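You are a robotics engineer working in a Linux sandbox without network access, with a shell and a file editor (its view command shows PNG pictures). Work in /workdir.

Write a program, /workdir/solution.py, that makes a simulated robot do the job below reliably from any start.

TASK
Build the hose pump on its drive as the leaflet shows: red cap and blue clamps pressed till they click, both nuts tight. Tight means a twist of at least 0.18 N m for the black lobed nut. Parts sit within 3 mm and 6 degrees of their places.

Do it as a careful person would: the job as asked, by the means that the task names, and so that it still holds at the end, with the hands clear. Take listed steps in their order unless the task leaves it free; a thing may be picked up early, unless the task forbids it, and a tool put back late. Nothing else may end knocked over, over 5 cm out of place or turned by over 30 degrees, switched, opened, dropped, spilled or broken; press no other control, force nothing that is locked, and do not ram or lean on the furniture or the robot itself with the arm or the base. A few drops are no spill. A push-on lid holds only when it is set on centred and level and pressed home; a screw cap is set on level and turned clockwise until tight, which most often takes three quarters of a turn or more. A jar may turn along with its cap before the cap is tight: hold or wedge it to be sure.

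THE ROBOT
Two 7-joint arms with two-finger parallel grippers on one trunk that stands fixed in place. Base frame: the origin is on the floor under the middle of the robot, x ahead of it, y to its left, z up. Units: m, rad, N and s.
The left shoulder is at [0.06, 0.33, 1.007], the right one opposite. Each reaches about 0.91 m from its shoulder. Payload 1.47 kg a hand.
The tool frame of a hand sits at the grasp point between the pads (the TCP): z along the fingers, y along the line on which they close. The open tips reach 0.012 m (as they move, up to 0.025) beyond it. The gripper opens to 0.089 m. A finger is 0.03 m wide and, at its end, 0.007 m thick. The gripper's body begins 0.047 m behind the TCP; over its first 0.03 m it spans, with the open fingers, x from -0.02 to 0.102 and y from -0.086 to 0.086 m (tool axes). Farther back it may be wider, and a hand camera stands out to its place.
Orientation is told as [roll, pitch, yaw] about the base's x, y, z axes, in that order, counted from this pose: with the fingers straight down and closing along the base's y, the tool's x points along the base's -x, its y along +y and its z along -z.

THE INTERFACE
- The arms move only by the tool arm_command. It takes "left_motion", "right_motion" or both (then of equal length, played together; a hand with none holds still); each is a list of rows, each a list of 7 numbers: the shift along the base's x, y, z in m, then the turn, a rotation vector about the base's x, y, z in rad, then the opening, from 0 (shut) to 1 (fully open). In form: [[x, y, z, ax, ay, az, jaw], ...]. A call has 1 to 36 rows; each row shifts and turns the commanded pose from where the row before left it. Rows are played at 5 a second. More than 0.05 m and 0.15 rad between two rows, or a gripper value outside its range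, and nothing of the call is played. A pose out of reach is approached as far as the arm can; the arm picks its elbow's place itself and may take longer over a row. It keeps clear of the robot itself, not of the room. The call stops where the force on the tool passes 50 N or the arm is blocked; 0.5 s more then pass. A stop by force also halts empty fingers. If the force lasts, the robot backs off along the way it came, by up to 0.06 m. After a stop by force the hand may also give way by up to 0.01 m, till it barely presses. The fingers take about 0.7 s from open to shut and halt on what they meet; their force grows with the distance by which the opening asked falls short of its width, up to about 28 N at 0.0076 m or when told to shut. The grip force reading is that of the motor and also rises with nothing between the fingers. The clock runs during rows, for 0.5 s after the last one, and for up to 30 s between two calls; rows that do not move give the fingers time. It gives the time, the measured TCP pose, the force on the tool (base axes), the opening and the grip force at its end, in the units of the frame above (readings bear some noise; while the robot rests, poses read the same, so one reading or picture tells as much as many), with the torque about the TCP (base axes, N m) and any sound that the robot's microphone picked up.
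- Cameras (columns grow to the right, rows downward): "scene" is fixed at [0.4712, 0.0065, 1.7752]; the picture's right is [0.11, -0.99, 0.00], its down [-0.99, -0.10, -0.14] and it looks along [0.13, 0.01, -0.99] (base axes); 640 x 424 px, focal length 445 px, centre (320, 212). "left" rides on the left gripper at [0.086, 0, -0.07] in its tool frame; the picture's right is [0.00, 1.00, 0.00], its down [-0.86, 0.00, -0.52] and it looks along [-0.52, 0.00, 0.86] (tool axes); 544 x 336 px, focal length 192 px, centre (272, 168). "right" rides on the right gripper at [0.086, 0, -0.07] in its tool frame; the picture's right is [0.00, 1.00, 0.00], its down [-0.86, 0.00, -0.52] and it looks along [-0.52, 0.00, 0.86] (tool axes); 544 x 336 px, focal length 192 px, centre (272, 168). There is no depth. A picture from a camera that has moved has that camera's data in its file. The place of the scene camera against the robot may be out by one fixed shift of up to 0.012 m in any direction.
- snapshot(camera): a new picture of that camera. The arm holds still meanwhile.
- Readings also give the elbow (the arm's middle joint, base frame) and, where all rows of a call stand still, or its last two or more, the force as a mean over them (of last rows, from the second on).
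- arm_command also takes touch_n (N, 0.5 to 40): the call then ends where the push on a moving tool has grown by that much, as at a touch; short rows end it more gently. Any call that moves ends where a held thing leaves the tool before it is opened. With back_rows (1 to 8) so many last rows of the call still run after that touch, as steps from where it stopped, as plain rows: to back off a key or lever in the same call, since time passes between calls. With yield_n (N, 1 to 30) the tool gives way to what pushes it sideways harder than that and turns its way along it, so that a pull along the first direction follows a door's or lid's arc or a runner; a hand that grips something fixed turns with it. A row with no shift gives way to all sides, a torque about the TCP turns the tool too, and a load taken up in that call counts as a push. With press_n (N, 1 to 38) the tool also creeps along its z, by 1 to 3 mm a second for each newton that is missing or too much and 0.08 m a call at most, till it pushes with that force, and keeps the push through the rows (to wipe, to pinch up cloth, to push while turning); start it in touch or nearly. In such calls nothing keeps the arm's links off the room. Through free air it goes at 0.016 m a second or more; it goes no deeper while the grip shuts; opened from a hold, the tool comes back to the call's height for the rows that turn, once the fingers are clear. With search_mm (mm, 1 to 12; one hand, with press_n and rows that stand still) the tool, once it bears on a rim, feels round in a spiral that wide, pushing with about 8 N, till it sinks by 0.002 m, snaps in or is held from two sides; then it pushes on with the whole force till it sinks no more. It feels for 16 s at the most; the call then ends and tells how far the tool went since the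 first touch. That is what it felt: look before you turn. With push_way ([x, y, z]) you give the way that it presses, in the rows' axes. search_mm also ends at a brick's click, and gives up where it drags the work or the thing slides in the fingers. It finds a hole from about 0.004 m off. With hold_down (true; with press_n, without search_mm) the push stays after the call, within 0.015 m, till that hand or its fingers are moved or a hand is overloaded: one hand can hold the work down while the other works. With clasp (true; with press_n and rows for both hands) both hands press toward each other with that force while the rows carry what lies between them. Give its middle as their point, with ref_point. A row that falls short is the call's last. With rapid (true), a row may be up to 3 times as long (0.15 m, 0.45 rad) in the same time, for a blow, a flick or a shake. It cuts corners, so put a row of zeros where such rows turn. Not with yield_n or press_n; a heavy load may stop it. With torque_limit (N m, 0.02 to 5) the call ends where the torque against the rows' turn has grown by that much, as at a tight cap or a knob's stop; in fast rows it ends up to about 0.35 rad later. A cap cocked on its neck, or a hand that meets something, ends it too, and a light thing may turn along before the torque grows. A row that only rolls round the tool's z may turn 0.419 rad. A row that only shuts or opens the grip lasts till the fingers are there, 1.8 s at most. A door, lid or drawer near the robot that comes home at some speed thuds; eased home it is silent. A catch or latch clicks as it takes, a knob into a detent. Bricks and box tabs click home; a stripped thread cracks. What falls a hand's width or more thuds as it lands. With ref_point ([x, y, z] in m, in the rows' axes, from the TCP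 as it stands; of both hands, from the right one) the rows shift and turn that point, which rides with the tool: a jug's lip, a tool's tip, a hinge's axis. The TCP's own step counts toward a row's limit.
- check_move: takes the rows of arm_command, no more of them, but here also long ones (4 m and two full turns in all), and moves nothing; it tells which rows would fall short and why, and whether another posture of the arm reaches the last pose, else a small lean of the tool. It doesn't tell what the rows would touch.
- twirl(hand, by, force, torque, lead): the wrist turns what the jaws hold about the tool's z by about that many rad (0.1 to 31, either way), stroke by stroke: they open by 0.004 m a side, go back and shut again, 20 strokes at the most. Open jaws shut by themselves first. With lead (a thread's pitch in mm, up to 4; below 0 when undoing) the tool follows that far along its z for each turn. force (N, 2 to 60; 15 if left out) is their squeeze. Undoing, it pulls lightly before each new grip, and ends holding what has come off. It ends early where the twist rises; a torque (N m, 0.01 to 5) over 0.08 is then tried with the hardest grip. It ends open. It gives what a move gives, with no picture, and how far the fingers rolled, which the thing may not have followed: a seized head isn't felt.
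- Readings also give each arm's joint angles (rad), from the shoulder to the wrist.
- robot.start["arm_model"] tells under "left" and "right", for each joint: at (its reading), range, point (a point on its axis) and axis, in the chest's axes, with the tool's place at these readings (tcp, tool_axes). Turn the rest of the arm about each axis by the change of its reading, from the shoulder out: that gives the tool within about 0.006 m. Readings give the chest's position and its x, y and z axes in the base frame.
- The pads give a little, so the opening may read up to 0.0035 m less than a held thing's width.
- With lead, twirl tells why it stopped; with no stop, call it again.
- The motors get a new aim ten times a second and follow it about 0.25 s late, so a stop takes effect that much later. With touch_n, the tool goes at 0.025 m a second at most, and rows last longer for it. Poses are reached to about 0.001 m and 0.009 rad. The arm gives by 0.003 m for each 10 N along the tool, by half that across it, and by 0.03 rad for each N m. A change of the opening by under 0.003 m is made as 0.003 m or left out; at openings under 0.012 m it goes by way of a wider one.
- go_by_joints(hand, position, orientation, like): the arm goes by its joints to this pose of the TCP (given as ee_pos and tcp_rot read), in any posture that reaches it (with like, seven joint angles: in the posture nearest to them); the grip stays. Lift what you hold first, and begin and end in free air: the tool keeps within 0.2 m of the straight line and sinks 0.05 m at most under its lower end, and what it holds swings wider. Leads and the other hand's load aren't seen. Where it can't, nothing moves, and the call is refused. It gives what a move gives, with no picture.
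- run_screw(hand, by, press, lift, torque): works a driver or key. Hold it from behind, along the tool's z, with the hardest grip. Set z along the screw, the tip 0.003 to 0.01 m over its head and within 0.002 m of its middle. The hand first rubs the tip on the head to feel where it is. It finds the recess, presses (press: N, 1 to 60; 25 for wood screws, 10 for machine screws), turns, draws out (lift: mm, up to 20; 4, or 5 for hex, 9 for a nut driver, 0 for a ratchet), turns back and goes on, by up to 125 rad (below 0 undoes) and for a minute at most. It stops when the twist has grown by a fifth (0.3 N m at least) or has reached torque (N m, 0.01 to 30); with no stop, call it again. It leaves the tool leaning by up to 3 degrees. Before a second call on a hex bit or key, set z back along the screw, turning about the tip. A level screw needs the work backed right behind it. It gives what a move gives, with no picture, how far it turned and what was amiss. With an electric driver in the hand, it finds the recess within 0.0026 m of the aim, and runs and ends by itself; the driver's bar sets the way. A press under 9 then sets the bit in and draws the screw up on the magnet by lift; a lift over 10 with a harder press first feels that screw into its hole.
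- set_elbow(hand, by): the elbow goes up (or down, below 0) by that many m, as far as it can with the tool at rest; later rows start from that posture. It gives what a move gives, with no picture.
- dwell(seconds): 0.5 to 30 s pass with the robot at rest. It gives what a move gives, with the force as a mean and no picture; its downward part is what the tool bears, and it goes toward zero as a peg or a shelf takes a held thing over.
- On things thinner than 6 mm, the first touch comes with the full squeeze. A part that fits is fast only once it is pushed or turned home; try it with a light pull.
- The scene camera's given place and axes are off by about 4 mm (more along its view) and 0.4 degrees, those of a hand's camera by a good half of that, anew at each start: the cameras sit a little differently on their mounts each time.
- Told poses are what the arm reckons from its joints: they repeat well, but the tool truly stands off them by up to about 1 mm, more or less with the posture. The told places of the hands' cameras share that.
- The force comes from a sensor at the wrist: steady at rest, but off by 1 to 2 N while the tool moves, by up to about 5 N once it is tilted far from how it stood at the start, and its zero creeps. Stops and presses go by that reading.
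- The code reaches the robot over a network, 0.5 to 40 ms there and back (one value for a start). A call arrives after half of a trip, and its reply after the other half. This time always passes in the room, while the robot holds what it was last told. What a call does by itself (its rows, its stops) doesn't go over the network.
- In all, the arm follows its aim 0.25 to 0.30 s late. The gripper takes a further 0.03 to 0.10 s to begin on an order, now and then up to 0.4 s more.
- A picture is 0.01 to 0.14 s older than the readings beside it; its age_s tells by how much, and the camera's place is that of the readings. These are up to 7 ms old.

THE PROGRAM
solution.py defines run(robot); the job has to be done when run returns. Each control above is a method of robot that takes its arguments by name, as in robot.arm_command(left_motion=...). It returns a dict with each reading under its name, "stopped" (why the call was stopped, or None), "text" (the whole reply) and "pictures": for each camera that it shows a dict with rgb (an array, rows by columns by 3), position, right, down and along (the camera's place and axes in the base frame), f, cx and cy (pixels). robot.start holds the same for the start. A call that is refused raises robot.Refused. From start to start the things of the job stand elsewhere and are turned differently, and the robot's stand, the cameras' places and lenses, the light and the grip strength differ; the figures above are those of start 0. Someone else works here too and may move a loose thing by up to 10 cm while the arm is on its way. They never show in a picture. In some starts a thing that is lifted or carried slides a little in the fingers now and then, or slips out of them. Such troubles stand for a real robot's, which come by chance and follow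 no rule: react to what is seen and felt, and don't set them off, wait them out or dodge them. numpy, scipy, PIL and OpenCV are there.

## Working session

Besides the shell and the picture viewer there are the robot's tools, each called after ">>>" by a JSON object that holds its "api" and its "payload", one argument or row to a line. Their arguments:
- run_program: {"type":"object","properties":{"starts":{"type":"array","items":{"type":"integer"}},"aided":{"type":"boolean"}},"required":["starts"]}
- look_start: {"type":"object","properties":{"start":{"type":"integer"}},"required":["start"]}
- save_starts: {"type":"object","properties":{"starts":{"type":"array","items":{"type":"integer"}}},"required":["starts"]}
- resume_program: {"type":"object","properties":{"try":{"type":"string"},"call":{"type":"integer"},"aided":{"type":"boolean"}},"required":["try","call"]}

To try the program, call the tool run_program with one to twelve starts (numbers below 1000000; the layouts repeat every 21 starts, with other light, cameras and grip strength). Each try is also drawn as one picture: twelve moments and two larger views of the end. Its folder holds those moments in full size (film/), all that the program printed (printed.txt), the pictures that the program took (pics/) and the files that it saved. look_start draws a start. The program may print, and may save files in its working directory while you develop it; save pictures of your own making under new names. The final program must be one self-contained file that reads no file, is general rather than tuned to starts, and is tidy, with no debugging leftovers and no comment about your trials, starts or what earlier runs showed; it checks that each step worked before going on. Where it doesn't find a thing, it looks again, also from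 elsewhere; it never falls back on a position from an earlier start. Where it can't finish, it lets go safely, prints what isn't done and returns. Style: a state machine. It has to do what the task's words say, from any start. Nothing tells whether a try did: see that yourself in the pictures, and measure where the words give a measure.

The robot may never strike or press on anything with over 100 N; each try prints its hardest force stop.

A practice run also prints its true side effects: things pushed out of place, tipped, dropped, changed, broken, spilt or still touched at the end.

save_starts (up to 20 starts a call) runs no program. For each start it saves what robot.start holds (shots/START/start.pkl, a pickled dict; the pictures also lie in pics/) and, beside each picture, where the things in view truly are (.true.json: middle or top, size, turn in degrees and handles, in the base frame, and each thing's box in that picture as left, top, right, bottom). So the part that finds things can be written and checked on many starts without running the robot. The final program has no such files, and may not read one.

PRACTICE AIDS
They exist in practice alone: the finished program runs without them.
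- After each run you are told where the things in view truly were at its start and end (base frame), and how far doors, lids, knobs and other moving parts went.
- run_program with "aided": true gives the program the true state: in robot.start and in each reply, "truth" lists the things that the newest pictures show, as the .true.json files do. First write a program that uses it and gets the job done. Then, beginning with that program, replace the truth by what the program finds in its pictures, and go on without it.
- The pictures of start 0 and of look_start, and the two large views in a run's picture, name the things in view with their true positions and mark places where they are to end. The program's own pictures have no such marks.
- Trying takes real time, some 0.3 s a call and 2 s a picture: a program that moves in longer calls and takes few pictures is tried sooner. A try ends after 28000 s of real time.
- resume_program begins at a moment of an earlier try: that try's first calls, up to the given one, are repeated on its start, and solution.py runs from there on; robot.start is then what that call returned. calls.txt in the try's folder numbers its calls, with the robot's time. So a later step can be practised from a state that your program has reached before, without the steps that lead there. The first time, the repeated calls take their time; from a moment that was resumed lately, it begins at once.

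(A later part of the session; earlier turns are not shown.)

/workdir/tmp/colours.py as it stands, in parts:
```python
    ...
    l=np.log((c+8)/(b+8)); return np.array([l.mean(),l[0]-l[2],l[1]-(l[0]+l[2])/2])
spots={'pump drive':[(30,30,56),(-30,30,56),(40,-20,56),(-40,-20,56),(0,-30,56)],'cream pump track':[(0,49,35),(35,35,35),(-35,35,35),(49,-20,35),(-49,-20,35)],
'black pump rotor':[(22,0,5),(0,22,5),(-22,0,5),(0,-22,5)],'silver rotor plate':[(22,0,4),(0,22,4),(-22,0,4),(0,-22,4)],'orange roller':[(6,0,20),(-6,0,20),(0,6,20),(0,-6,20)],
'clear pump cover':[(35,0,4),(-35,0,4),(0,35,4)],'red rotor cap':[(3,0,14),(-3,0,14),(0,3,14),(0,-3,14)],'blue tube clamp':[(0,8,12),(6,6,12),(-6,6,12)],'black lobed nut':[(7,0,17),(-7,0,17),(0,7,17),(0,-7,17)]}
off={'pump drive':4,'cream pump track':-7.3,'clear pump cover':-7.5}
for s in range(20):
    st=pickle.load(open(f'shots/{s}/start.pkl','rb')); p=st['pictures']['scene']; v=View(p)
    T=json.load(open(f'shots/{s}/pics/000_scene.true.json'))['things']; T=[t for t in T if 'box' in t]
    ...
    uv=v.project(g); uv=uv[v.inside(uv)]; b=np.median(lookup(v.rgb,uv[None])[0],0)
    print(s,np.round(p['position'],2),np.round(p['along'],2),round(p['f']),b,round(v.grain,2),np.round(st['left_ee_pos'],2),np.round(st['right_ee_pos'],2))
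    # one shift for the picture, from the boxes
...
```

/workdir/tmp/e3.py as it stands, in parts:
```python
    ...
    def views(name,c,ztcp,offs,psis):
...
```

View /workdir/tmp/v.png

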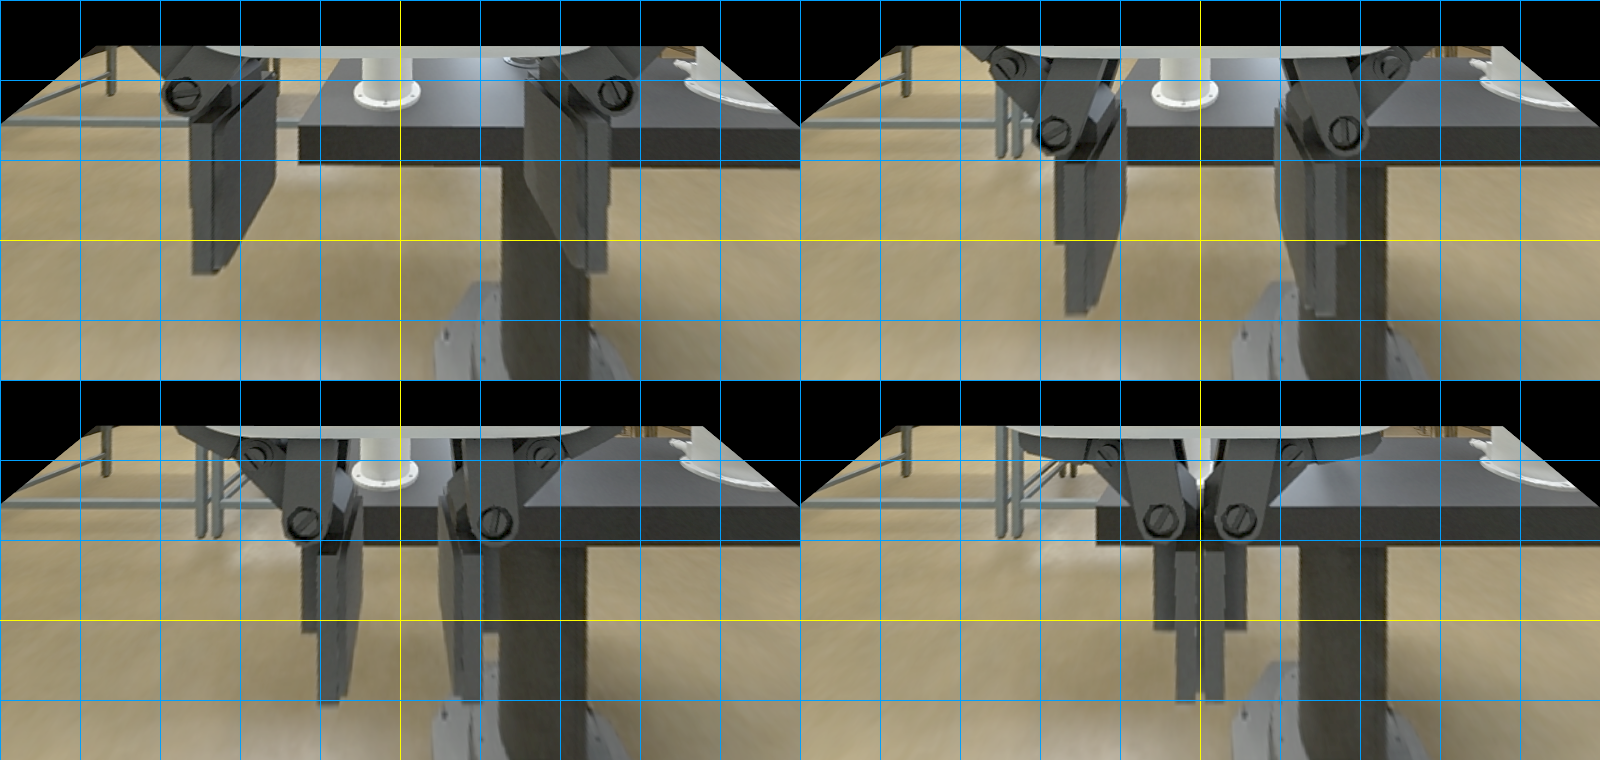

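```bash
cd /workdir; mkdir -p old; cp -r src old/src0
cat > src/a_head.py <<'E'
import math
from functools import cached_property, lru_cache

import cv2
import numpy as np
from scipy.spatial.transform import Rotation

MM = 1e-3
DEG = math.pi / 180
QUARTER, HALF, FULL = math.pi / 2, math.pi, 2 * math.pi
BENCH_Z = 0.74
X, Y, UP = np.eye(3)


# ---------------------------------------------------------------- poses

def wrap(angle, period=FULL):
    return (angle + period / 2) % period - period / 2


def turn(vector):
    return Rotation.from_rotvec(vector).as_matrix()


def length(vector):
    return np.linalg.norm(vector, axis=-1)


def unit(vector):
    return vector / (length(vector)[..., None] + 1e-12)


def bearing(vector):
    return math.atan2(vector[1], vector[0])


def heading(angle):
    return np.array([math.cos(angle), math.sin(angle), 0.0])


def at_height(xy, z):
    return np.concatenate([xy, np.broadcast_to(z, np.shape(xy)[:-1])[..., None]], -1)


class Pose:
    """A rigid frame: rotation R and origin t."""

    def __init__(self, R=np.eye(3), t=(0, 0, 0)):
        self.R = np.array(R, float)
        self.t = np.array(t, float)

    @staticmethod
    def level(x, y, z, yaw=0.0):
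        return Pose(turn(UP * yaw), (x, y, z))

    def __matmul__(self, other):
        return Pose(self.R @ other.R, self.R @ other.t + self.t)

    def __call__(self, points):
        return np.asarray(points) @ self.R.T + self.t

    def inverse(self):
        return Pose(self.R.T, -self.R.T @ self.t)

    def shifted(self, shift):
        return Pose(self.R, self.t + shift)

    def turned(self, vector, about=None):
        rotation, about = turn(vector), self.t if about is None else about
        return Pose(rotation @ self.R, about + rotation @ (self.t - about))

    def turn_to(self, other):
        return Rotation.from_matrix(other.R @ self.R.T).as_rotvec()

    @property
    def yaw(self):
        return bearing(self.R[:, 0])

    @property
    def lean(self):
        return math.acos(np.clip(self.R[2, 2], -1, 1))


E
cat > src/b_shapes.py <<'E'
# ---------------------------------------------------------------- shapes (outlines in mm)

def arc(x, y, radius, first, last, count):
    angles = np.radians(np.linspace(first, last, count))
    return np.stack([x + radius * np.cos(angles), y + radius * np.sin(angles)], 1)


def circle(radius, x=0.0, y=0.0):
    return arc(x, y, radius, 0, 360, 49)[:-1]


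def box(width, depth, x=0.0, y=0.0):
    return np.array([[-1, -1], [1, -1], [1, 1], [-1, 1]]) * [width / 2, depth / 2] + [x, y]


def mirrored(half):
    return np.vstack([half, np.array(half)[::-1] * [-1, 1]])


def along_outline(loop, spacing):
    """Evenly spaced points on a closed outline, and its direction at each."""
    sides = np.roll(loop, -1, 0) - loop
    lengths = length(sides)
    ends = np.cumsum(lengths)
    count = max(12, round(ends[-1] / spacing))
    at = (np.arange(count) + 0.5) * ends[-1] / count
    side = np.searchsorted(ends, at)
    ways = sides[side] / lengths[side, None]
    return loop[side] + ways * (at - ends[side] + lengths[side])[:, None], ways


def outward(ways):
    return ways[..., ::-1] * [1, -1]


class Prism:
    """An anticlockwise outline, with holes, drawn out from z0 to z1."""
    CELL = 0.25 * MM
    SKIN = 0.4 * MM

    def __init__(self, outline, z0, z1, holes=(), foot=True):
        self.loops = [np.array(outline, float) * MM] + [np.array(hole, float)[::-1] * MM for hole in holes]
        self.z0, self.z1, self.foot = z0 * MM, z1 * MM, foot
        self.low = np.append(self.loops[0].min(0), self.z0)
        self.high = np.append(self.loops[0].max(0), self.z1)

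    @cached_property
    def core(self):
        """Raster of the section, less a skin so that grazing rays pass."""
        width, height = np.ceil((self.high - self.low)[:2] / self.CELL).astype(int) + 1
        raster = np.zeros((height, width), np.uint8)
        cv2.fillPoly(raster, [np.round((loop - self.low[:2]) / self.CELL).astype(np.int32) for loop in self.loops], 1)
        return cv2.erode(raster, np.ones((5, 5), np.uint8), borderValue=0) > 0

    @cached_property
    def marrow(self):
        """Some hundred points within the prism, close under its top."""
        step = max(1, round(math.sqrt(self.core.sum() / 150)))
        cells = np.argwhere(self.core[step // 2::step, step // 2::step])[:, ::-1] * step + step // 2
        return at_height(self.low[:2] + cells * self.CELL, self.z1 - self.SKIN)

    @cached_property
    def hull(self):
        """Points spread over the prism's walls and top."""
        xy = along_outline(self.loops[0], 6 * MM)[0]
        heights = np.linspace(self.z0, self.z1, 2 + int((self.z1 - self.z0) / (8 * MM)))
        return np.vstack([at_height(xy, z) for z in heights] + [self.marrow[::3]])

    def blocks(self, points, eye):
        """Which of the lines from the points to the eye pass through the prism."""
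        way = eye - points
        way = np.where(np.abs(way) < 1e-9, 1e-9, way)
        a, b = (self.low + self.SKIN - points) / way, (self.high - self.SKIN - points) / way
        enter = np.maximum(np.minimum(a, b).max(1), 0)
        leave = np.minimum(np.maximum(a, b).min(1), 1)
        hit = enter < leave
        if hit.any():
            steps = enter[hit, None] + (leave - enter)[hit, None] * np.linspace(0, 1, 20)
            xy = points[hit, None, :2] + steps[..., None] * way[hit, None, :2]
            cell = np.round((xy - self.low[:2]) / self.CELL).astype(int)
            hit[hit] = self.core[cell[..., 1], cell[..., 0]].any(1)
        return hit

    def edges(self, eye, pixel):
        """Points, directions and weights of the edges that face the eye, a few pixels apart."""
        near, far = (self.z1, self.z0) if 2 * eye[2] > self.z0 + self.z1 else (self.z0, self.z1)
        height, spacing = self.z1 - self.z0, 2.5 * pixel
        for loop in self.loops:
            xy, ways = along_outline(loop, spacing)
            wall = (unit(eye - at_height(xy, near))[:, :2] * outward(ways)).sum(1) * height / pixel
            thin = (wall > 0) & (wall < 3)
            yield (at_height(xy, np.where(thin, (near + far) / 2, near)), at_height(ways, 0.0),
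                   np.where(thin & (wall > 1), 0.25, 1.0))
            if self.foot:
                yield at_height(xy[wall >= 3], far), at_height(ways[wall >= 3], 0.0), np.full((wall >= 3).sum(), 0.4)
            sides = unit(np.roll(loop, -1, 0) - loop)
            seen = ((eye[:2] - loop) * outward(sides)).sum(1) > 0
            sharp = (sides * np.roll(sides, 1, 0)).sum(1) < 0.7
            for corner in loop[(seen != np.roll(seen, 1)) | (sharp & seen)]:
                count = int(height * length(unit(eye - at_height(corner, near))[:2]) / spacing)
                z = self.z0 + (np.arange(count) + 0.5) / max(count, 1) * height
                yield at_height(np.tile(corner, (count, 1)), z), np.tile(UP, (count, 1)), np.full(count, 0.7)


E
cat > src/c_models.py <<'E'
# ---------------------------------------------------------------- the things of the job (sizes in mm)

class Kind:
    """A sort of thing: its prisms, its colour against the bench, and the ways it can lie.

    The tint is the range of (lightness, warmth, greenness), as logarithms of ratios to the bench.
    The period is the turn about its axis after which it looks the same, 0 if it is round.
    """

    def __init__(self, name, count, prisms, tint, period, lies=(Pose(),)):
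        self.name, self.count, self.prisms, self.period, self.lies = name, count, prisms, period, lies
        self.tint = np.array(tint, np.float32).T

    @cached_property
    def hull(self):
        return np.vstack([prism.hull for prism in self.prisms])

    @cached_property
    def middle(self):
        return (self.hull.min(0) + self.hull.max(0)) / 2

    @cached_property
    def radius(self):
        return length((self.hull - self.middle)[:, :2]).max()


ANY = (-9, 9)
BLACK = [(-9, -0.38), (-0.1, 0.12), (-0.1, 0.06)]
DECK = 56
STUDS = [(63, 0), (-63, 0)]
SOCKETS = [(30.5, -54), (-30.5, -54)]
PINS = arc(0, 0, 29, 45, 315, 4)

DRIVE = Kind("drive", 1,
             [Prism(box(160, 132, 0, -4), 4, DECK), Prism(circle(11), DECK, DECK + 2, foot=False),
              Prism(box(8, 8), DECK + 2, DECK + 28, foot=False), Prism(circle(3.4), DECK + 28, 112.5, foot=False)]
             + [Prism(circle(2.8, *xy), DECK, 108, foot=False) for xy in STUDS]
             + [Prism(box(33, 21, *xy), DECK, DECK + 9, [box(25, 13, *xy)]) for xy in SOCKETS],
             [(-0.2, 9), (-0.12, 0.06), (-0.07, 0.05)], FULL)
ROTOR = Kind("rotor", 1,
             [Prism(circle(36), 0, 5), Prism(circle(9), 5, 26.5, [box(8.6, 8.6)])]
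             + [Prism(circle(2.9, *xy), 5, 33, foot=False) for xy in PINS],
             BLACK, QUARTER)
ROLLER = Kind("roller", 4, [Prism(circle(9.75), 0, 20, [circle(3.5)])], [ANY, (0.45, 9), (-0.18, 0.4)], 0)
PLATE = Kind("plate", 1,
             [Prism(circle(36), 0, 4, [circle(3.7, *xy) for xy in PINS]), Prism(circle(11), 4, 17, [circle(4)])],
             [(-0.28, 9), (-0.1, 0.07), (-0.07, 0.05)], QUARTER)
CAP = Kind("cap", 1, [Prism(circle(8.4), 0, 14)], [ANY, (0.4, 9), (-9, -0.26)], 0)
CLAMP = Kind("clamp", 2,
             [Prism(mirrored([(12, -16.5), (12, 16.5), (6, 16.5), (3.7, 11.5), (4.5, 5.5), (3.2, 2.3), (1, 1)]), 0, 12)],
             [ANY, (-9, -0.42), (-0.3, 0.1)], FULL)
TRACK = Kind("track", 1,
             [Prism(np.vstack([mirrored(np.vstack([[(43, -40), (54.5, -40)], arc(63, 0, 10.5, -147, 147, 28),
                                                   arc(0, 0, 54.5, 7, 88, 22)])), arc(0, 0, 43, 180, 0, 46)]),
                    0, 35.5, [circle(3.7, *xy) for xy in STUDS])],
             [(0, 9), (0.03, 0.3), (-0.04, 0.08)], FULL)
COVER = Kind("cover", 1,
             [Prism(mirrored(np.vstack([[(55, -40)], arc(63, 0, 10.5, -26, 45, 7), arc(0, 0, 55, 45, 88, 12)])),
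                    0, 4, [circle(3.7, *xy) for xy in STUDS]),
              Prism(circle(16), 4, 29), Prism(box(70, 11, 0, -31), 4, 4.1)],
             [(-0.7, -0.12), (-0.35, -0.09), (-0.03, 0.08)], FULL)
NUT = Kind("nut", 2,
           [Prism(arc(0, 0, 11.9 + 1.1 * np.cos(np.arange(72) * 30 * DEG), 0, 355, 72), 5, 17, [circle(3.1)]),
            Prism(circle(7), 0, 5)],
           BLACK, 60 * DEG)
LEAFLET = Kind("leaflet", 1, [Prism([(0, 0), (193, 0), (96, 265)], -210, 210)],
               [(-0.15, 9), (0.03, 0.35), (-0.12, 0.04)], FULL, [Pose(np.array([X, UP, -Y]).T)])
PARTS = (COVER, TRACK, ROTOR, PLATE, CLAMP, ROLLER, CAP, NUT)


class Thing:
    """One thing of some kind, at a pose."""

    def __init__(self, kind, pose, score=1.0):
        self.kind, self.pose, self.score = kind, pose, score

    @property
    def middle(self):
        return self.pose(self.kind.middle)

    @property
    def solid(self):
        return self.kind.prisms, self.pose


E
cat > src/d_fit.py <<'E'
# ---------------------------------------------------------------- fitting shapes to pictures

def lookup(image, uv):
    """Bilinear reading of an image at (rows, columns, 2) places."""
    return cv2.remap(image, uv.astype(np.float32), None, cv2.INTER_LINEAR, borderMode=cv2.BORDER_REPLICATE)


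class View:
    """A picture, the place of its camera, and the solids that ride along and hide things in it."""

    def __init__(self, picture, told, mount=Pose(), screens=()):
        self.rgb = np.asarray(picture["rgb"])
        self.f = picture["f"]
        self.centre = np.array([picture["cx"], picture["cy"]]) - 0.5
        self.told, self.mount, self.screens = told, mount, list(screens)
        self.patch = Chart((0.55, -0.3), (0.8, 0.5), 0.01).xy.reshape(-1, 2)

    @property
    def pose(self):
        return self.told @ self.mount

    @cached_property
    def slopes(self):
        image = cv2.GaussianBlur(self.rgb.astype(np.float32), (0, 0), 0.6)
        return cv2.Scharr(image, -1, 1, 0) / 32, cv2.Scharr(image, -1, 0, 1) / 32

    @cached_property
    def grain(self):
        return max(0.8, float(np.median(length(self.slopes[0]))))

    @cached_property
    def tints(self):
        """Lightness, warmth and greenness of each pixel against the bench."""
        uv = self.project(at_height(self.patch, BENCH_Z))
        uv = uv[self.inside(uv)]
        bench = np.median(lookup(self.rgb, uv[None])[0] if len(uv) > 30 else self.rgb.reshape(-1, 3), 0)
        ratios = np.log((cv2.GaussianBlur(self.rgb.astype(np.float32), (0, 0), 0.6) + 8) / (bench + 8))
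        return (ratios @ np.array([[1 / 3, 1 / 3, 1 / 3], [1, 0, -1], [-0.5, 1, -0.5]]).T).astype(np.float32)

    def likeness(self, kind, uv):
        """From 0 to 1, how much these places have the kind's colour."""
        tints, (low, high) = lookup(self.tints, uv), kind.tint
        beyond = np.maximum(np.maximum(low - tints, tints - high), 0) / np.float32([0.08, 0.04, 0.04])
        return np.exp(-0.5 * (beyond ** 2).sum(-1))

    def project(self, points):
        local = self.pose.inverse()(points)
        return self.centre + self.f * local[..., :2] / np.maximum(local[..., 2:], 1e-3)

    def pixel(self, point):
        """The size of a pixel at this point of the room."""
        return max(self.pose.inverse()(point)[2], 0.04) / self.f

    def inside(self, uv, margin=3):
        height, width = self.rgb.shape[:2]
        return (uv > margin).all(-1) & (uv < (width - 1 - margin, height - 1 - margin)).all(-1)

    def shows(self, points, solids=()):
        """Which points lie in the picture and behind none of the solids."""
        shown, eye = self.inside(self.project(points)), self.pose.t
        for prisms, pose in [*solids, *self.screens]:
            back = pose.inverse()
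            for prism in prisms:
                shown &= ~prism.blocks(back(points), back(eye))
        return shown

    def colour(self, thing, others=()):
        """How much of the thing's colour is seen where it should be, and what share of it is in view."""
        points = thing.pose(thing.kind.prisms[0].marrow)
        shown = self.shows(points, others)
        if not shown.any():
            return 0.0, 0.0
        return float(self.likeness(thing.kind, self.project(points[shown])[None]).mean()), float(shown.mean())

    def contrast(self, uv, normals, offsets):
        """The picture's slope across and along an edge, at these offsets from it in pixels."""
        spots = uv[:, None] + normals[:, None] * offsets[:, None]
        tangents = outward(normals)[:, None]
        slope_u, slope_v = (sum(lookup(s, spots + k * tangents) for k in (-1, 0, 1)) / 3 for s in self.slopes)
        return (length(slope_u * normals[:, None, :1] + slope_v * normals[:, None, 1:]),
                length(slope_u * tangents[..., :1] + slope_v * tangents[..., 1:]))


class Edges:
    """The edges of a solid that a view should show, as points in the solid's own frame."""

    def __init__(self, view, prisms, pose, others=()):
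        self.view = view
        eye = pose.inverse()(view.pose.t)
        found = [edge for prism in prisms for edge in prism.edges(eye, view.pixel(pose((prism.low + prism.high) / 2)))]
        points, ways, weights = (np.concatenate(column) for column in zip(*found))
        shown = view.shows(pose(points), [(prisms, pose), *others])
        self.points, self.ways, self.weights = points[shown], ways[shown], weights[shown]

    def match(self, pose, spread):
        """The points in the room, their normals in the picture, the offsets to its edges, and their worth."""
        view, world = self.view, pose(self.points)
        uv = view.project(world)
        normals = outward(unit(view.project(pose(self.points + 0.5 * MM * self.ways)) - uv))
        offsets = np.arange(-math.ceil(4 * spread) - 1, math.ceil(4 * spread) + 2) * 0.5
        across, along = view.contrast(uv, normals, offsets)
        before, here, after = across[:, :-2], across[:, 1:-1], across[:, 2:]
        clear = np.maximum(here - along[:, 1:-1] - view.grain, 0)
        worth = clear / (clear + 4 * view.grain) * (here >= before) * (here > after)
        best = np.argmax(worth * np.exp(-0.5 * (offsets[1:-1] / spread) ** 2), 1)
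        before, here, after, worth = (a[np.arange(len(best)), best] for a in (before, here, after, worth))
        vertex = 0.25 * (before - after) / np.minimum(before - 2 * here + after, -1e-6)
        offset = offsets[1:-1][best] + np.clip(vertex, -0.25, 0.25)
        return world, normals, offset, self.weights * worth * np.exp(-0.5 * (offset / spread) ** 2)

    def equations(self, pose, spread):
        """How each offset changes with a shift and turn of the solid and of the camera; offsets; worth."""
        world, normals, offset, worth = self.match(pose, spread)
        camera = self.view.pose
        local = camera.inverse()(world)
        rate = at_height(normals, -(normals * local[:, :2]).sum(1) / local[:, 2]) * self.view.f / local[:, 2:]
        pull = rate @ camera.R.T
        return np.hstack([pull, np.cross(world - pose.t, pull), -rate, -np.cross(local, rate)]), offset, worth


def slack(x, y, z, roll, pitch, yaw):
    """How far a guess may be out, from mm and degrees."""
    return np.array([x * MM, y * MM, z * MM, roll * DEG, pitch * DEG, yaw * DEG]) + 1e-7


FIXED = slack(0, 0, 0, 0, 0, 0)


def fit(views, prisms, guess, free, others=(), spreads=(3, 2, 1.5, 1, 1), axes=np.eye(3), mount_free=FIXED):
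    """The pose near the guess at which the solid's edges agree best with the views, and the share that agree.

    With mount_free, the views' common camera mount is corrected along with it.
    """
    frame = np.eye(12)
    frame[:3, :3] = frame[3:6, 3:6] = axes
    stiffness = np.diag(np.concatenate([free, mount_free]) ** -2)
    pose, mount, moved, support = guess, views[0].mount, np.zeros(12), 0.0
    for index, spread in enumerate(spreads):
        if index % 3 == 0:
            edges = [found for found in (Edges(view, prisms, pose, others) for view in views) if len(found.points)]
            if not edges:
                break
        rates, offsets, worth = (np.concatenate(column) for column in zip(*(e.equations(pose, spread) for e in edges)))
        support = worth.sum() / (sum(found.weights.sum() for found in edges) + 2)
        rates, worth = rates @ frame, worth * 2 / spread ** 2
        step = np.linalg.solve(rates.T @ (rates * worth[:, None]) + stiffness,
                               rates.T @ (worth * offsets) - stiffness @ moved)
        moved += step
        pose = guess.shifted(axes @ moved[:3]).turned(axes @ moved[3:6])
        if mount_free is not FIXED:
            for view in views:
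                view.mount = mount @ Pose(turn(moved[9:]), moved[6:9])
    return pose, support


E
cat > src/e_find.py <<'E'
# ---------------------------------------------------------------- finding things on the bench

class Chart:
    """A square grid over a part of the bench; columns run along x and rows along y."""

    def __init__(self, low, high, cell):
        self.low, self.cell = np.array(low), cell
        self.xy = np.stack(np.meshgrid(*(np.arange(a, b, cell) for a, b in zip(low, high))), -1)

    def read(self, image, xy):
        return lookup(image, ((xy - self.low) / self.cell)[None])[0]

    def edge_field(self, view, z):
        """Where the grid at this height lies in the view, and the doubled direction of the edges there."""
        uv = view.project(at_height(self.xy, z))
        image = cv2.GaussianBlur(lookup(view.rgb.astype(np.float32), uv), (0, 0), 0.8)
        gx, gy = cv2.Scharr(image, -1, 1, 0) / 32, cv2.Scharr(image, -1, 0, 1) / 32
        scale = view.inside(uv) / ((gx * gx + gy * gy).sum(2) + (3 * view.grain) ** 2)
        return uv, np.float32((gx * gx - gy * gy).sum(2) * scale), np.float32((2 * gx * gy).sum(2) * scale)

    def mean_over(self, image, xy, weights):
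        """For each cell, the weighted mean of the image over these offsets from it."""
        cells = np.round(xy / self.cell).astype(int)
        half = np.abs(cells).max()
        kernel = np.zeros((2 * half + 1,) * 2, np.float32)
        np.add.at(kernel, (cells[:, 1] + half, cells[:, 0] + half), weights / len(cells))
        return cv2.filter2D(image, -1, kernel, borderType=cv2.BORDER_CONSTANT)


def plan_of(kind):
    """What marks a kind from above: the height of its main face, outline points, their directions, inner points."""
    if kind is LEAFLET:
        foot = np.stack([np.zeros(100), np.linspace(-0.21, 0.21, 100)], 1)
        return 0.0, foot, np.tile([0.0, 1.0], (100, 1)), np.vstack([foot + (depth, 0) for depth in (0.006, 0.014)])
    face = kind.prisms[0]
    loops = [loop for prism in kind.prisms if abs(prism.z1 - face.z1) < 10 * MM for loop in prism.loops]
    outlines = [along_outline(loop, 2 * MM) for loop in loops if np.ptp(loop, axis=0).max() > 10 * MM]
    return face.z1, *(np.vstack(column) for column in zip(*outlines)), face.marrow[:, :2]


def candidates(view, kind, low, high):
    """Level poses between these corners at which the kind's outline and colour show, the likeliest first."""
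    height, outline, ways, inner = plan_of(kind)
    chart = Chart(low, high, 3 * MM if kind.radius > 30 * MM else 2 * MM)
    uv, straight, slanted = chart.edge_field(view, BENCH_Z + height)
    colour = np.float32(view.likeness(kind, uv) * view.inside(uv))
    best, best_yaw = np.zeros_like(colour), np.zeros_like(colour)
    steps = math.ceil(FULL * length(outline).max() / (2.5 * chart.cell)) if kind.period == FULL else 1
    for yaw in np.arange(steps) * FULL / steps:
        if kind is LEAFLET and abs(wrap(yaw)) > 60 * DEG:
            continue
        spin = turn(UP * yaw)[:2, :2].T
        doubled = 2 * (np.arctan2(ways[:, 1], ways[:, 0]) + yaw + QUARTER)
        edges = (chart.mean_over(straight, outline @ spin, np.cos(doubled))
                 + chart.mean_over(slanted, outline @ spin, np.sin(doubled)))
        score = edges * chart.mean_over(colour, inner @ spin, 1.0)
        best_yaw[score > best] = yaw
        best = np.maximum(best, score)
    for _ in range(3 * kind.count + 3):
        peak = np.unravel_index(best.argmax(), best.shape)
        if best[peak] < 0.12:
            return
        yield Pose.level(*chart.xy[peak], BENCH_Z, best_yaw[peak])
        cv2.circle(best, peak[::-1], round(min(1.2 * kind.radius, 30 * MM) / chart.cell), 0, -1)


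def settle(view, kind, spot, others):
    """The thing of this kind that lies about the spot, in whichever way fits best."""
    free = slack(5, 5, 0, 0, 0, 10)
    if kind.period == FULL:
        yaws = [0.0, HALF] if kind in (DRIVE, CLAMP) else [0.0]
    else:
        yaws = np.arange(0, kind.period + 1e-6, 8 * DEG)
    guesses = [spot.turned(UP * yaw) @ kind.lies[0] for yaw in yaws]
    pose = max((fit([view], kind.prisms, guess, free, others, (2, 1.5, 1)) for guess in guesses), key=lambda f: f[1])[0]
    pose, support = fit([view], kind.prisms, pose, free, others, (1.5, 1, 1))
    thing = Thing(kind, pose)
    thing.support = support
    thing.score = support * view.colour(thing, others)[0]
    return thing


E
cat > tmp/lib.py <<'E'
import pickle, sys, json, glob, time
from PIL import Image
for _f in sorted(glob.glob('/workdir/src/[a-z]_*.py')): exec(compile(open(_f).read(),_f,'exec'))
np.set_printoptions(precision=4,suppress=True,linewidth=160)
def grid(ims,cols,out='/workdir/tmp/v.png'):
    ims=list(ims)
    while len(ims)%cols: ims.append(np.zeros_like(ims[0]))
    Image.fromarray(np.vstack([np.hstack(ims[i:i+cols]) for i in range(0,len(ims),cols)])).save(out)
def told_of(p): return Pose(Rotation.from_matrix(np.array([p["right"], p["down"], p["along"]], float).T).as_matrix(), p["position"])
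def overlay(view,items,size=500,pad=1.25,text=None,others=(),focus=None):
    uvs=[]
    for shape,pose in items:
        e=Edges(view,shape,pose,[it for it in items if it[1] is not pose]+list(others)); uvs.append(view.project(pose(e.points)))
    a=np.vstack(uvs if focus is None else [uvs[k] for k in focus])
    if len(a)==0: a=np.array([[0,0],[544,336.]])
    c=(a.min(0)+a.max(0))/2; h=(a.max(0)-a.min(0)).max()/2*pad+2; s=size/(2*h)
    M=np.array([[s,0,size/2-s*c[0]],[0,s,size/2-s*c[1]]])
    im=cv2.warpAffine(view.rgb,M,(size,size),flags=cv2.INTER_CUBIC)
    for k,uv in enumerate(uvs):
        for p in uv: cv2.circle(im,tuple(np.round(((p-c)*s+size/2)*16).astype(int)),12,[(0,255,0),(255,0,255),(0,255,255)][k%3],-1,cv2.LINE_AA,4)
    if text: cv2.putText(im,text,(4,14),0,0.5,(255,255,0),1)
    return im
KIND={'pump drive':DRIVE,'cream pump track':TRACK,'black pump rotor':ROTOR,'orange roller':ROLLER,'silver rotor plate':PLATE,'clear pump cover':COVER,'red rotor cap':CAP,'blue tube clamp':CLAMP,'black lobed nut':NUT}
OFF={DRIVE:4,TRACK:-7.3,COVER:-7.5}
def true_things(T):
    out=[]
    for t in T:
        if t['name'] not in KIND: continue
        k=KIND[t['name']]
        out.append(Thing(k,Pose.level(*t['centre'][:2],.74,t['yaw']*DEG+(HALF if k is CLAMP else 0))@Pose(t=(0,OFF.get(k,0)*MM,0))))
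        out[-1].raw=t
    return out
def shot(s,cam='scene'):
    st=pickle.load(open(f'/workdir/shots/{s}/start.pkl','rb')); p=st['pictures'][cam]
    T={}
    for c in ['scene','left','right']:
        for t in json.load(open(f'/workdir/shots/{s}/pics/000_{c}.true.json'))['things']: T[(t['name'],tuple(t['centre']))]=t
    return st,View(p,told_of(p)),true_things(T.values())
E
cat > tmp/t2.py <<'E'
exec(open('/workdir/tmp/lib.py').read())
for s in map(int,sys.argv[1:]):
    st,v,T=shot(s); t0=time.time(); line=[]
    for k in (LEAFLET,DRIVE)+PARTS:
        good=[];bad=[]
        for c in candidates(v,k,(0.38,-0.6),(1.1 if k is LEAFLET else 0.97,0.8)):
            th=settle(v,k,c,[])
            m=[t for t in T if t.kind is k and length((t.pose.t-th.pose.t)[:2])<0.022]
            if m: good.append(f"{th.score:.2f}"+(f"/{wrap(th.pose.yaw-m[0].pose.yaw,k.period)/DEG:.0f}" if k.period>1.1 else ''))
            else: bad.append((th.score,th.pose.t[:2].round(2).tolist()))
        bad.sort(reverse=True)
        line.append(f"{k.name} {' '.join(good)}"+('' if len(good)==k.count or k is LEAFLET else ' !!')+(f" [{bad[0][0]:.2f} {bad[0][1]}]" if bad else ''))
    print(s,round(time.time()-t0,1),' | '.join(line))
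E
python tmp/t2.py 0 1 2 4 12 13 17
```

```text
0 5.3 leaflet  [0.56 [0.91, 0.01]] | drive 0.70/0 [0.27 [0.7, 0.07]] | cover 0.49/1 0.10/162 !! [0.11 [0.82, -0.15]] | track 0.76/-0 [0.23 [0.95, 0.16]] | rotor 0.57/-0 [0.11 [0.73, 0.32]] | plate 0.73/0 [0.21 [0.67, 0.16]] | clamp 0.61/-0 0.52/2 | roller 0.69 0.65 0.62 0.66 [0.18 [0.46, 0.33]] | cap 0.62 | nut 0.62 0.53 [0.50 [0.93, 0.18]]
1 5.3 leaflet  [0.15 [0.53, 0.49]] | drive 0.68/0 0.19/1 !! [0.28 [0.63, 0.08]] | cover 0.55/0 0.11/165 !! [0.12 [0.87, -0.1]] | track 0.80/0 [0.12 [0.8, 0.29]] | rotor 0.67/1 [0.10 [0.79, 0.32]] | plate 0.78/1 [0.18 [0.72, 0.12]] | clamp 0.66/0 0.68/1 | roller 0.72 0.73 0.67 0.71 [0.14 [0.52, 0.53]] | cap 0.70 | nut 0.71 0.41 [0.42 [0.68, 0.27]]
2 5.3 leaflet  [0.28 [0.87, 0.28]] | drive 0.56/0 [0.21 [0.87, 0.18]] | cover 0.55/1 0.16/169 !! [0.18 [0.85, -0.11]] | track 0.77/0 [0.25 [0.91, 0.45]] | rotor 0.70/1 [0.14 [0.59, -0.56]] | plate 0.80/0 [0.37 [0.92, 0.11]] | clamp 0.72/-1 0.49/3 [0.14 [0.48, -0.12]] | roller 0.73 0.72 0.68 0.65 0.37 0.38 0.37 0.37 !! [0.17 [0.4, -0.39]] | cap 0.69 0.34 !! | nut 0.67 0.35 [0.48 [0.77, 0.05]]
4 5.2 leaflet  [0.50 [0.94, 0.18]] | drive 0.73/0 [0.33 [0.6, 0.14]] | cover 0.56/0 [0.11 [0.75, -0.06]] | track 0.77/-0 [0.17 [0.51, -0.0]] | rotor 0.69/0 [0.10 [0.68, 0.37]] | plate 0.77/-0 [0.19 [0.69, 0.1]] | clamp 0.57/2 0.44/-0 | roller 0.75 0.72 0.71 0.66 0.16 !! [0.10 [0.45, 0.47]] | cap 0.64 | nut 0.63 0.66 [0.22 [0.95, 0.04]]
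12 5.2 leaflet  [0.33 [0.89, 0.28]] | drive  !! [0.51 [0.74, 0.11]] | cover 0.23/-136 0.18/13 !! [0.54 [0.82, -0.15]] | track 0.78/0 [0.25 [0.91, 0.14]] | rotor 0.64/0 [0.19 [0.71, -0.25]] | plate 0.61/0 [0.30 [0.52, -0.41]] | clamp 0.73/2 0.74/-1 0.23/171 !! [0.20 [0.7, 0.2]] | roller 0.80 0.76 0.75 0.80 0.37 0.36 0.39 0.33 !! [0.14 [0.41, -0.46]] | cap 0.74 0.50 !! | nut 0.67 0.44 0.29 !! [0.60 [0.62, -0.29]]
13 5.4 leaflet  [0.47 [0.98, 0.18]] | drive 0.63/0 [0.29 [0.82, 0.05]] | cover 0.53/-2 [0.13 [0.87, -0.13]] | track 0.75/-0 [0.11 [0.77, 0.35]] | rotor 0.70/1 [0.18 [0.48, -0.28]] | plate 0.79/0 [0.18 [0.82, 0.1]] | clamp 0.70/1 0.75/0 [0.22 [0.76, 0.02]] | roller 0.78 0.80 0.79 0.81 0.27 0.18 !! [0.11 [0.43, -0.43]] | cap 0.75 | nut 0.73 0.75 [0.34 [0.48, -0.29]]
17 5.6 leaflet  [0.29 [0.89, 0.08]] | drive 0.55/-1 [0.27 [0.76, 0.16]] | cover 0.53/-1 0.21/142 !! [0.21 [0.79, -0.22]] | track 0.76/-0 [0.25 [0.92, 0.24]] | rotor 0.71/-0 [0.16 [0.44, -0.52]] | plate 0.79/-1 [0.37 [0.94, -0.1]] | clamp 0.70/0 0.72/0 0.16/-175 !! [0.27 [0.66, 0.25]] | roller 0.81 0.79 0.62 0.58 0.34 0.34 0.36 0.58 !! [0.18 [0.49, -0.19]] | cap 0.38 0.22 !! | nut 0.71 0.69 0.40 0.35 !! [0.44 [0.5, 0.22]]
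```

```bash
cd /workdir; python - <<'E'
import re
s=open('src/e_find.py').read()
i=s.index('def settle')
s=s[:i]+'''def settle(view, kind, spot, others):
    """The thing of this kind that lies about the spot, scored by its edges, its colour and the bench round it."""
    if kind is LEAFLET:
        guesses = [spot @ Pose(t=Y * aside) for aside in np.arange(-40, 41, 8) * MM]
    elif kind.period == FULL:
        guesses = [spot, spot.turned(UP * HALF)]
    else:
        guesses = [spot.turned(UP * yaw) for yaw in np.arange(0, kind.period + 1e-6, 10 * DEG)]
    free = slack(5, 5, 0, 0, 0, 10)
    tries = [fit([view], kind.prisms, guess @ kind.lies[0], free, others, (2, 1.5, 1)) for guess in guesses]
    pose, support = fit([view], kind.prisms, max(tries, key=lambda tried: tried[1])[0], free, others, (1.5, 1, 1))
    thing = Thing(kind, pose, support)
    if kind is not LEAFLET:
        colour, share = view.colour(thing, others)
        round_it = at_height(thing.middle[:2] + circle(kind.radius + 7 * MM), BENCH_Z)
        round_it = round_it[view.shows(round_it, [thing.solid, *others])]
        setting = view.likeness(BENCH, view.project(round_it)[None]).mean() if len(round_it) else 0
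        thing.score *= colour * min(1, 3 * share) * min(1, 1.3 * setting)
    return thing


def find_things(view, kinds, low, high, known=()):
    """The things of these kinds that the view shows between two corners of the bench, large ones first."""
    found = []
    for kind in kinds:
        others = [thing.solid for thing in (*known, *found)]
        spots = [spot for spot in candidates(view, kind, low, high) if view.shows(spot(UP * 0.01)[None]).all()]
        kept = []
        for thing in sorted((settle(view, kind, spot, others) for spot in spots), key=lambda thing: -thing.score):
            apart = all(length(thing.middle - other.middle) > 1.7 * kind.radius for other in kept)
            if thing.score > SEEN and apart and len(kept) < kind.count + EXTRA:
                kept.append(thing)
        found += kept[:kind.count]
        LOG.append(kept)
    return found


'''
s=s.replace('class Chart:','SEEN = 0.1\nEXTRA=1\nLOG=[]\n\n\nclass Chart:')
open('src/e_find.py','w').write(s)
s=open('src/c_models.py').read()
s=s.replace('[(-0.15, 9), (0.03, 0.35), (-0.12, 0.04)]','[(-0.15, 9), (-0.02, 0.35), (-0.12, 0.04)]')
s=s.replace('PARTS = (','BENCH = Kind("bench", 1, [], [(-0.6, 0.35), (-0.1, 0.1), (-0.05, 0.05)], 0)\nPARTS = (')
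open('src/c_models.py','w').write(s)
E
cat > tmp/t2.py <<'E'
exec(open('/workdir/tmp/lib.py').read())
ims=[]
for s in map(int,sys.argv[1:]):
    st,v,T=shot(s); t0=time.time(); line=[]; LOG.clear()
    F=find_things(v,[LEAFLET],(0.7,-0.3),(1.15,0.6))
    F+=find_things(v,(DRIVE,)+PARTS,(0.38,-0.6),(0.97,0.8),F)
    d=[t for t in T if t.kind is DRIVE][0].pose.t-[t for t in F if t.kind is DRIVE][0].pose.t
    for k,kept in zip((LEAFLET,DRIVE)+PARTS,LOG):
        good=[];bad=[]
        for th in kept:
            m=[t for t in T if t.kind is k and length((t.pose.t-th.pose.t-d)[:2])<0.015]
            if m: good.append(f"{th.score:.2f}"+(f"/{wrap(th.pose.yaw-m[0].pose.yaw,k.period)/DEG:.0f}" if k.period>1.1 and abs(wrap(th.pose.yaw-m[0].pose.yaw,k.period))>3*DEG else ''))
            else: bad.append((th.score,th.pose.t[:2].round(2).tolist()))
        line.append(f"{k.name} {' '.join(good)}"+('' if len(good)==k.count or k is LEAFLET else ' !!')+(f" [{bad[0][0]:.2f} {bad[0][1]}]" if bad else ''))
    print(s,round(time.time()-t0,1),' | '.join(line))
    im=v.rgb.copy()
    for th in F:
        e=Edges(v,*th.solid)
        for p in v.project(th.pose(e.points)): cv2.circle(im,tuple(np.round(p*16).astype(int)),8,(0,255,0),-1,cv2.LINE_AA,4)
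    ims.append(cv2.resize(im,None,fx=.75,fy=.75,interpolation=cv2.INTER_AREA))
grid(ims,4)
E
python tmp/t2.py $(seq 0 19)
```

```text
0 5.6 leaflet  [0.60 [0.91, 0.02]] | drive 0.70 [0.22 [0.55, -0.4]] | cover 0.49 | track 0.76 [0.38 [0.95, 0.17]] | rotor 0.57 [0.11 [0.84, -0.09]] | plate 0.73 [0.12 [0.72, 0.32]] | clamp 0.61 0.52 | roller 0.69 0.66 0.64 0.62 [0.14 [0.46, 0.33]] | cap 0.62 | nut 0.62 0.53 [0.37 [0.53, 0.17]]
1 5.7 leaflet  [0.60 [1.0, 0.13]] | drive 0.68 [0.20 [0.61, -0.42]] | cover 0.55 | track 0.80 [0.10 [0.63, 0.62]] | rotor 0.67 [0.11 [0.89, -0.06]] | plate 0.78 [0.16 [0.56, -0.25]] | clamp 0.68 0.66 | roller 0.73 0.72 0.71 0.67 | cap 0.70 | nut 0.73 0.41 [0.29 [0.42, -0.37]]
2 5.4 leaflet  [0.52 [0.87, 0.29]] | drive 0.56 [0.18 [0.87, 0.18]] | cover 0.55 | track 0.77 [0.28 [0.91, 0.45]] | rotor 0.70 [0.14 [0.59, -0.56]] | plate 0.80 [0.18 [0.69, 0.36]] | clamp 0.72 0.49 [0.13 [0.64, 0.19]] | roller 0.73 0.72 0.68 0.65 [0.38 [0.61, -0.02]] | cap 0.69 | nut 0.65 !! [0.25 [0.49, -0.39]]
3 5.2 leaflet  [0.58 [0.94, 0.09]] | drive 0.69 [0.19 [0.5, -0.5]] | cover 0.56 | track 0.81 [0.16 [0.76, -0.19]] | rotor 0.65 [0.16 [0.49, -0.37]] | plate 0.81 [0.14 [0.62, -0.48]] | clamp 0.69 0.61 | roller 0.76 0.72 0.69 0.67 | cap 0.71 | nut 0.69 0.69 [0.25 [0.57, -0.37]]
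4 5.1 leaflet  [0.53 [0.94, 0.18]] | drive 0.73 [0.20 [0.54, -0.33]] | cover 0.56 | track 0.77 [0.17 [0.51, -0.0]] | rotor 0.69 | plate 0.77 | clamp 0.57 0.44 | roller 0.75 0.71 0.68 0.66 | cap 0.64 | nut 0.65 0.65 [0.18 [0.47, 0.19]]
5 5.4 leaflet  [0.71 [0.94, 0.14]] | drive 0.74 | cover 0.57 | track 0.81 [0.30 [0.97, 0.3]] | rotor 0.67 [0.11 [0.76, 0.42]] | plate 0.84 [0.18 [0.74, 0.34]] | clamp 0.73 0.63 | roller 0.78 0.77 0.76 0.74 | cap 0.73 | nut 0.74 0.72 [0.34 [0.54, 0.19]]
6 5.2 leaflet  [0.50 [0.99, 0.15]] | drive 0.71 [0.12 [0.59, 0.33]] | cover 0.68 | track 0.82 [0.12 [0.59, 0.4]] | rotor 0.69 [0.18 [0.88, 0.49]] | plate 0.82 [0.10 [0.87, 0.44]] | clamp 0.75 0.72 | roller 0.77 0.76 0.75 0.75 | cap 0.72 | nut 0.78 0.53 [0.29 [0.7, 0.36]]
7 5.2 leaflet  [0.60 [0.92, 0.19]] | drive 0.64 [0.21 [0.71, -0.43]] | cover 0.58 | track 0.78 [0.42 [0.94, 0.34]] | rotor 0.70 [0.11 [0.55, -0.26]] | plate 0.82 [0.16 [0.55, -0.43]] | clamp 0.69 0.52 | roller 0.77 0.73 0.73 0.72 | cap 0.65 | nut 0.72 0.37 [0.36 [0.63, -0.49]]
8 5.2 leaflet  [0.60 [0.85, 0.37]] | drive 0.72 [0.28 [0.88, 0.21]] | cover 0.68 | track 0.84 [0.34 [0.91, 0.5]] | rotor 0.74 [0.18 [0.47, -0.2]] | plate 0.83 [0.27 [0.84, 0.16]] | clamp 0.73 0.69 | roller 0.81 0.80 0.77 0.76 | cap 0.76 | nut 0.80 0.77 [0.34 [0.57, -0.36]]
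9 5.2 leaflet  [0.68 [0.9, 0.09]] | drive 0.68 [0.27 [0.9, -0.04]] | cover 0.56 | track 0.83 [0.34 [0.92, -0.08]] | rotor 0.70 [0.18 [0.73, 0.15]] | plate 0.83 [0.13 [0.46, -0.5]] | clamp 0.69 0.66 | roller 0.80 0.79 0.79 0.74 | cap 0.76 | nut 0.72 0.71 [0.41 [0.54, -0.58]]
10 5.4 leaflet  [0.51 [0.85, 0.35]] | drive 0.68 [0.23 [0.5, -0.23]] | cover 0.59 | track 0.84 [0.31 [0.85, 0.51]] | rotor 0.62 [0.12 [0.45, -0.37]] | plate 0.82 [0.18 [0.45, -0.08]] | clamp 0.66 !! | roller 0.77 0.71 0.61 0.53 [0.10 [0.41, -0.27]] | cap 0.68 | nut 0.65 0.65 [0.30 [0.45, -0.41]]
11 5.3 leaflet  [0.50 [0.87, 0.12]] | drive 0.67 [0.18 [0.48, 0.37]] | cover 0.62 | track 0.80 [0.36 [0.91, 0.25]] | rotor 0.12/42 | plate 0.82 [0.18 [0.79, 0.38]] | clamp 0.66 0.37 | roller 0.75 0.74 0.74 0.67 | cap 0.72 | nut 0.64 0.59 [0.31 [0.54, -0.27]]
12 5.4 leaflet  [0.53 [0.89, 0.28]] | drive 0.51 [0.11 [0.48, -0.26]] | cover 0.54 | track 0.78 [0.31 [0.91, 0.29]] | rotor 0.63 [0.18 [0.49, 0.52]] | plate 0.61 [0.26 [0.52, -0.41]] | clamp 0.74 0.73 [0.15 [0.65, 0.11]] | roller 0.80 0.80 0.76 0.75 [0.39 [0.62, 0.27]] | cap 0.74 [0.50 [0.49, -0.03]] | nut 0.69 0.65 [0.33 [0.5, 0.4]]
13 5.6 leaflet  [0.52 [1.09, 0.19]] | drive 0.63 [0.22 [0.65, -0.38]] | cover 0.53 | track 0.75 [0.11 [0.59, 0.3]] | rotor 0.70 [0.13 [0.81, -0.16]] | plate 0.79 [0.16 [0.76, 0.32]] | clamp 0.75 0.70 | roller 0.81 0.80 0.79 0.76 | cap 0.75 | nut 0.75 0.73 [0.23 [0.57, -0.42]]
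14 5.7 leaflet  [0.56 [0.99, 0.24]] | drive 0.68 [0.13 [0.55, -0.26]] | cover 0.58 | track 0.80 [0.10 [0.4, 0.46]] | rotor 0.62 [0.17 [0.86, -0.02]] | plate 0.74 | clamp 0.67 0.66 | roller 0.76 0.74 0.73 0.68 | cap 0.69 | nut 0.58 0.57 [0.33 [0.61, -0.18]]
15 5.5 leaflet  [0.62 [0.94, 0.17]] | drive 0.68 [0.22 [0.56, -0.28]] | cover 0.58 | track 0.77 [0.10 [0.76, 0.02]] | rotor 0.61 [0.15 [0.82, -0.01]] | plate 0.82 | clamp 0.57 0.49 | roller 0.78 0.71 0.70 0.67 [0.12 [0.53, 0.18]] | cap 0.62 | nut 0.64 0.50 [0.26 [0.54, 0.33]]
16 5.6 leaflet  [0.62 [0.89, 0.24]] | drive 0.67 [0.16 [0.5, -0.37]] | cover 0.51 | track 0.70 [0.36 [0.93, 0.26]] | rotor 0.69 [0.11 [0.77, -0.1]] | plate 0.81 [0.25 [0.89, 0.04]] | clamp 0.68 0.66 | roller 0.76 0.73 0.72 0.60 | cap 0.71 | nut 0.68 !! [0.22 [0.45, 0.27]]
17 5.7 leaflet  [0.54 [0.89, 0.09]] | drive 0.55 [0.24 [0.89, -0.03]] | cover 0.53 | track 0.76 [0.33 [0.91, 0.1]] | rotor 0.71 [0.15 [0.77, -0.2]] | plate 0.79 [0.20 [0.5, -0.46]] | clamp 0.72 0.70 | roller 0.81 0.79 0.62 0.58 [0.36 [0.63, 0.02]] | cap 0.45 [0.31 [0.81, 0.08]] | nut 0.71 0.68
18 5.4 leaflet  [0.75 [0.95, 0.21]] | drive 0.64 [0.10 [0.56, 0.62]] | cover 0.48 | track 0.76 [0.23 [0.95, 0.38]] | rotor 0.60 [0.10 [0.81, -0.13]] | plate 0.55 [0.18 [0.48, -0.27]] | clamp 0.65 0.64 | roller 0.72 0.71 0.68 0.66 | cap 0.66 | nut 0.62 0.51 [0.46 [0.55, 0.23]]
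19 5.2 leaflet  [0.62 [0.9, 0.02]] | drive 0.71 [0.22 [0.51, -0.33]] | cover 0.60 | track 0.81 [0.31 [0.93, 0.15]] | rotor 0.76 [0.11 [0.42, 0.26]] | plate 0.82 [0.15 [0.73, 0.38]] | clamp 0.64 0.61 | roller 0.79 0.76 0.72 0.66 | cap 0.72 | nut 0.71 0.70 [0.49 [0.91, 0.29]]
```

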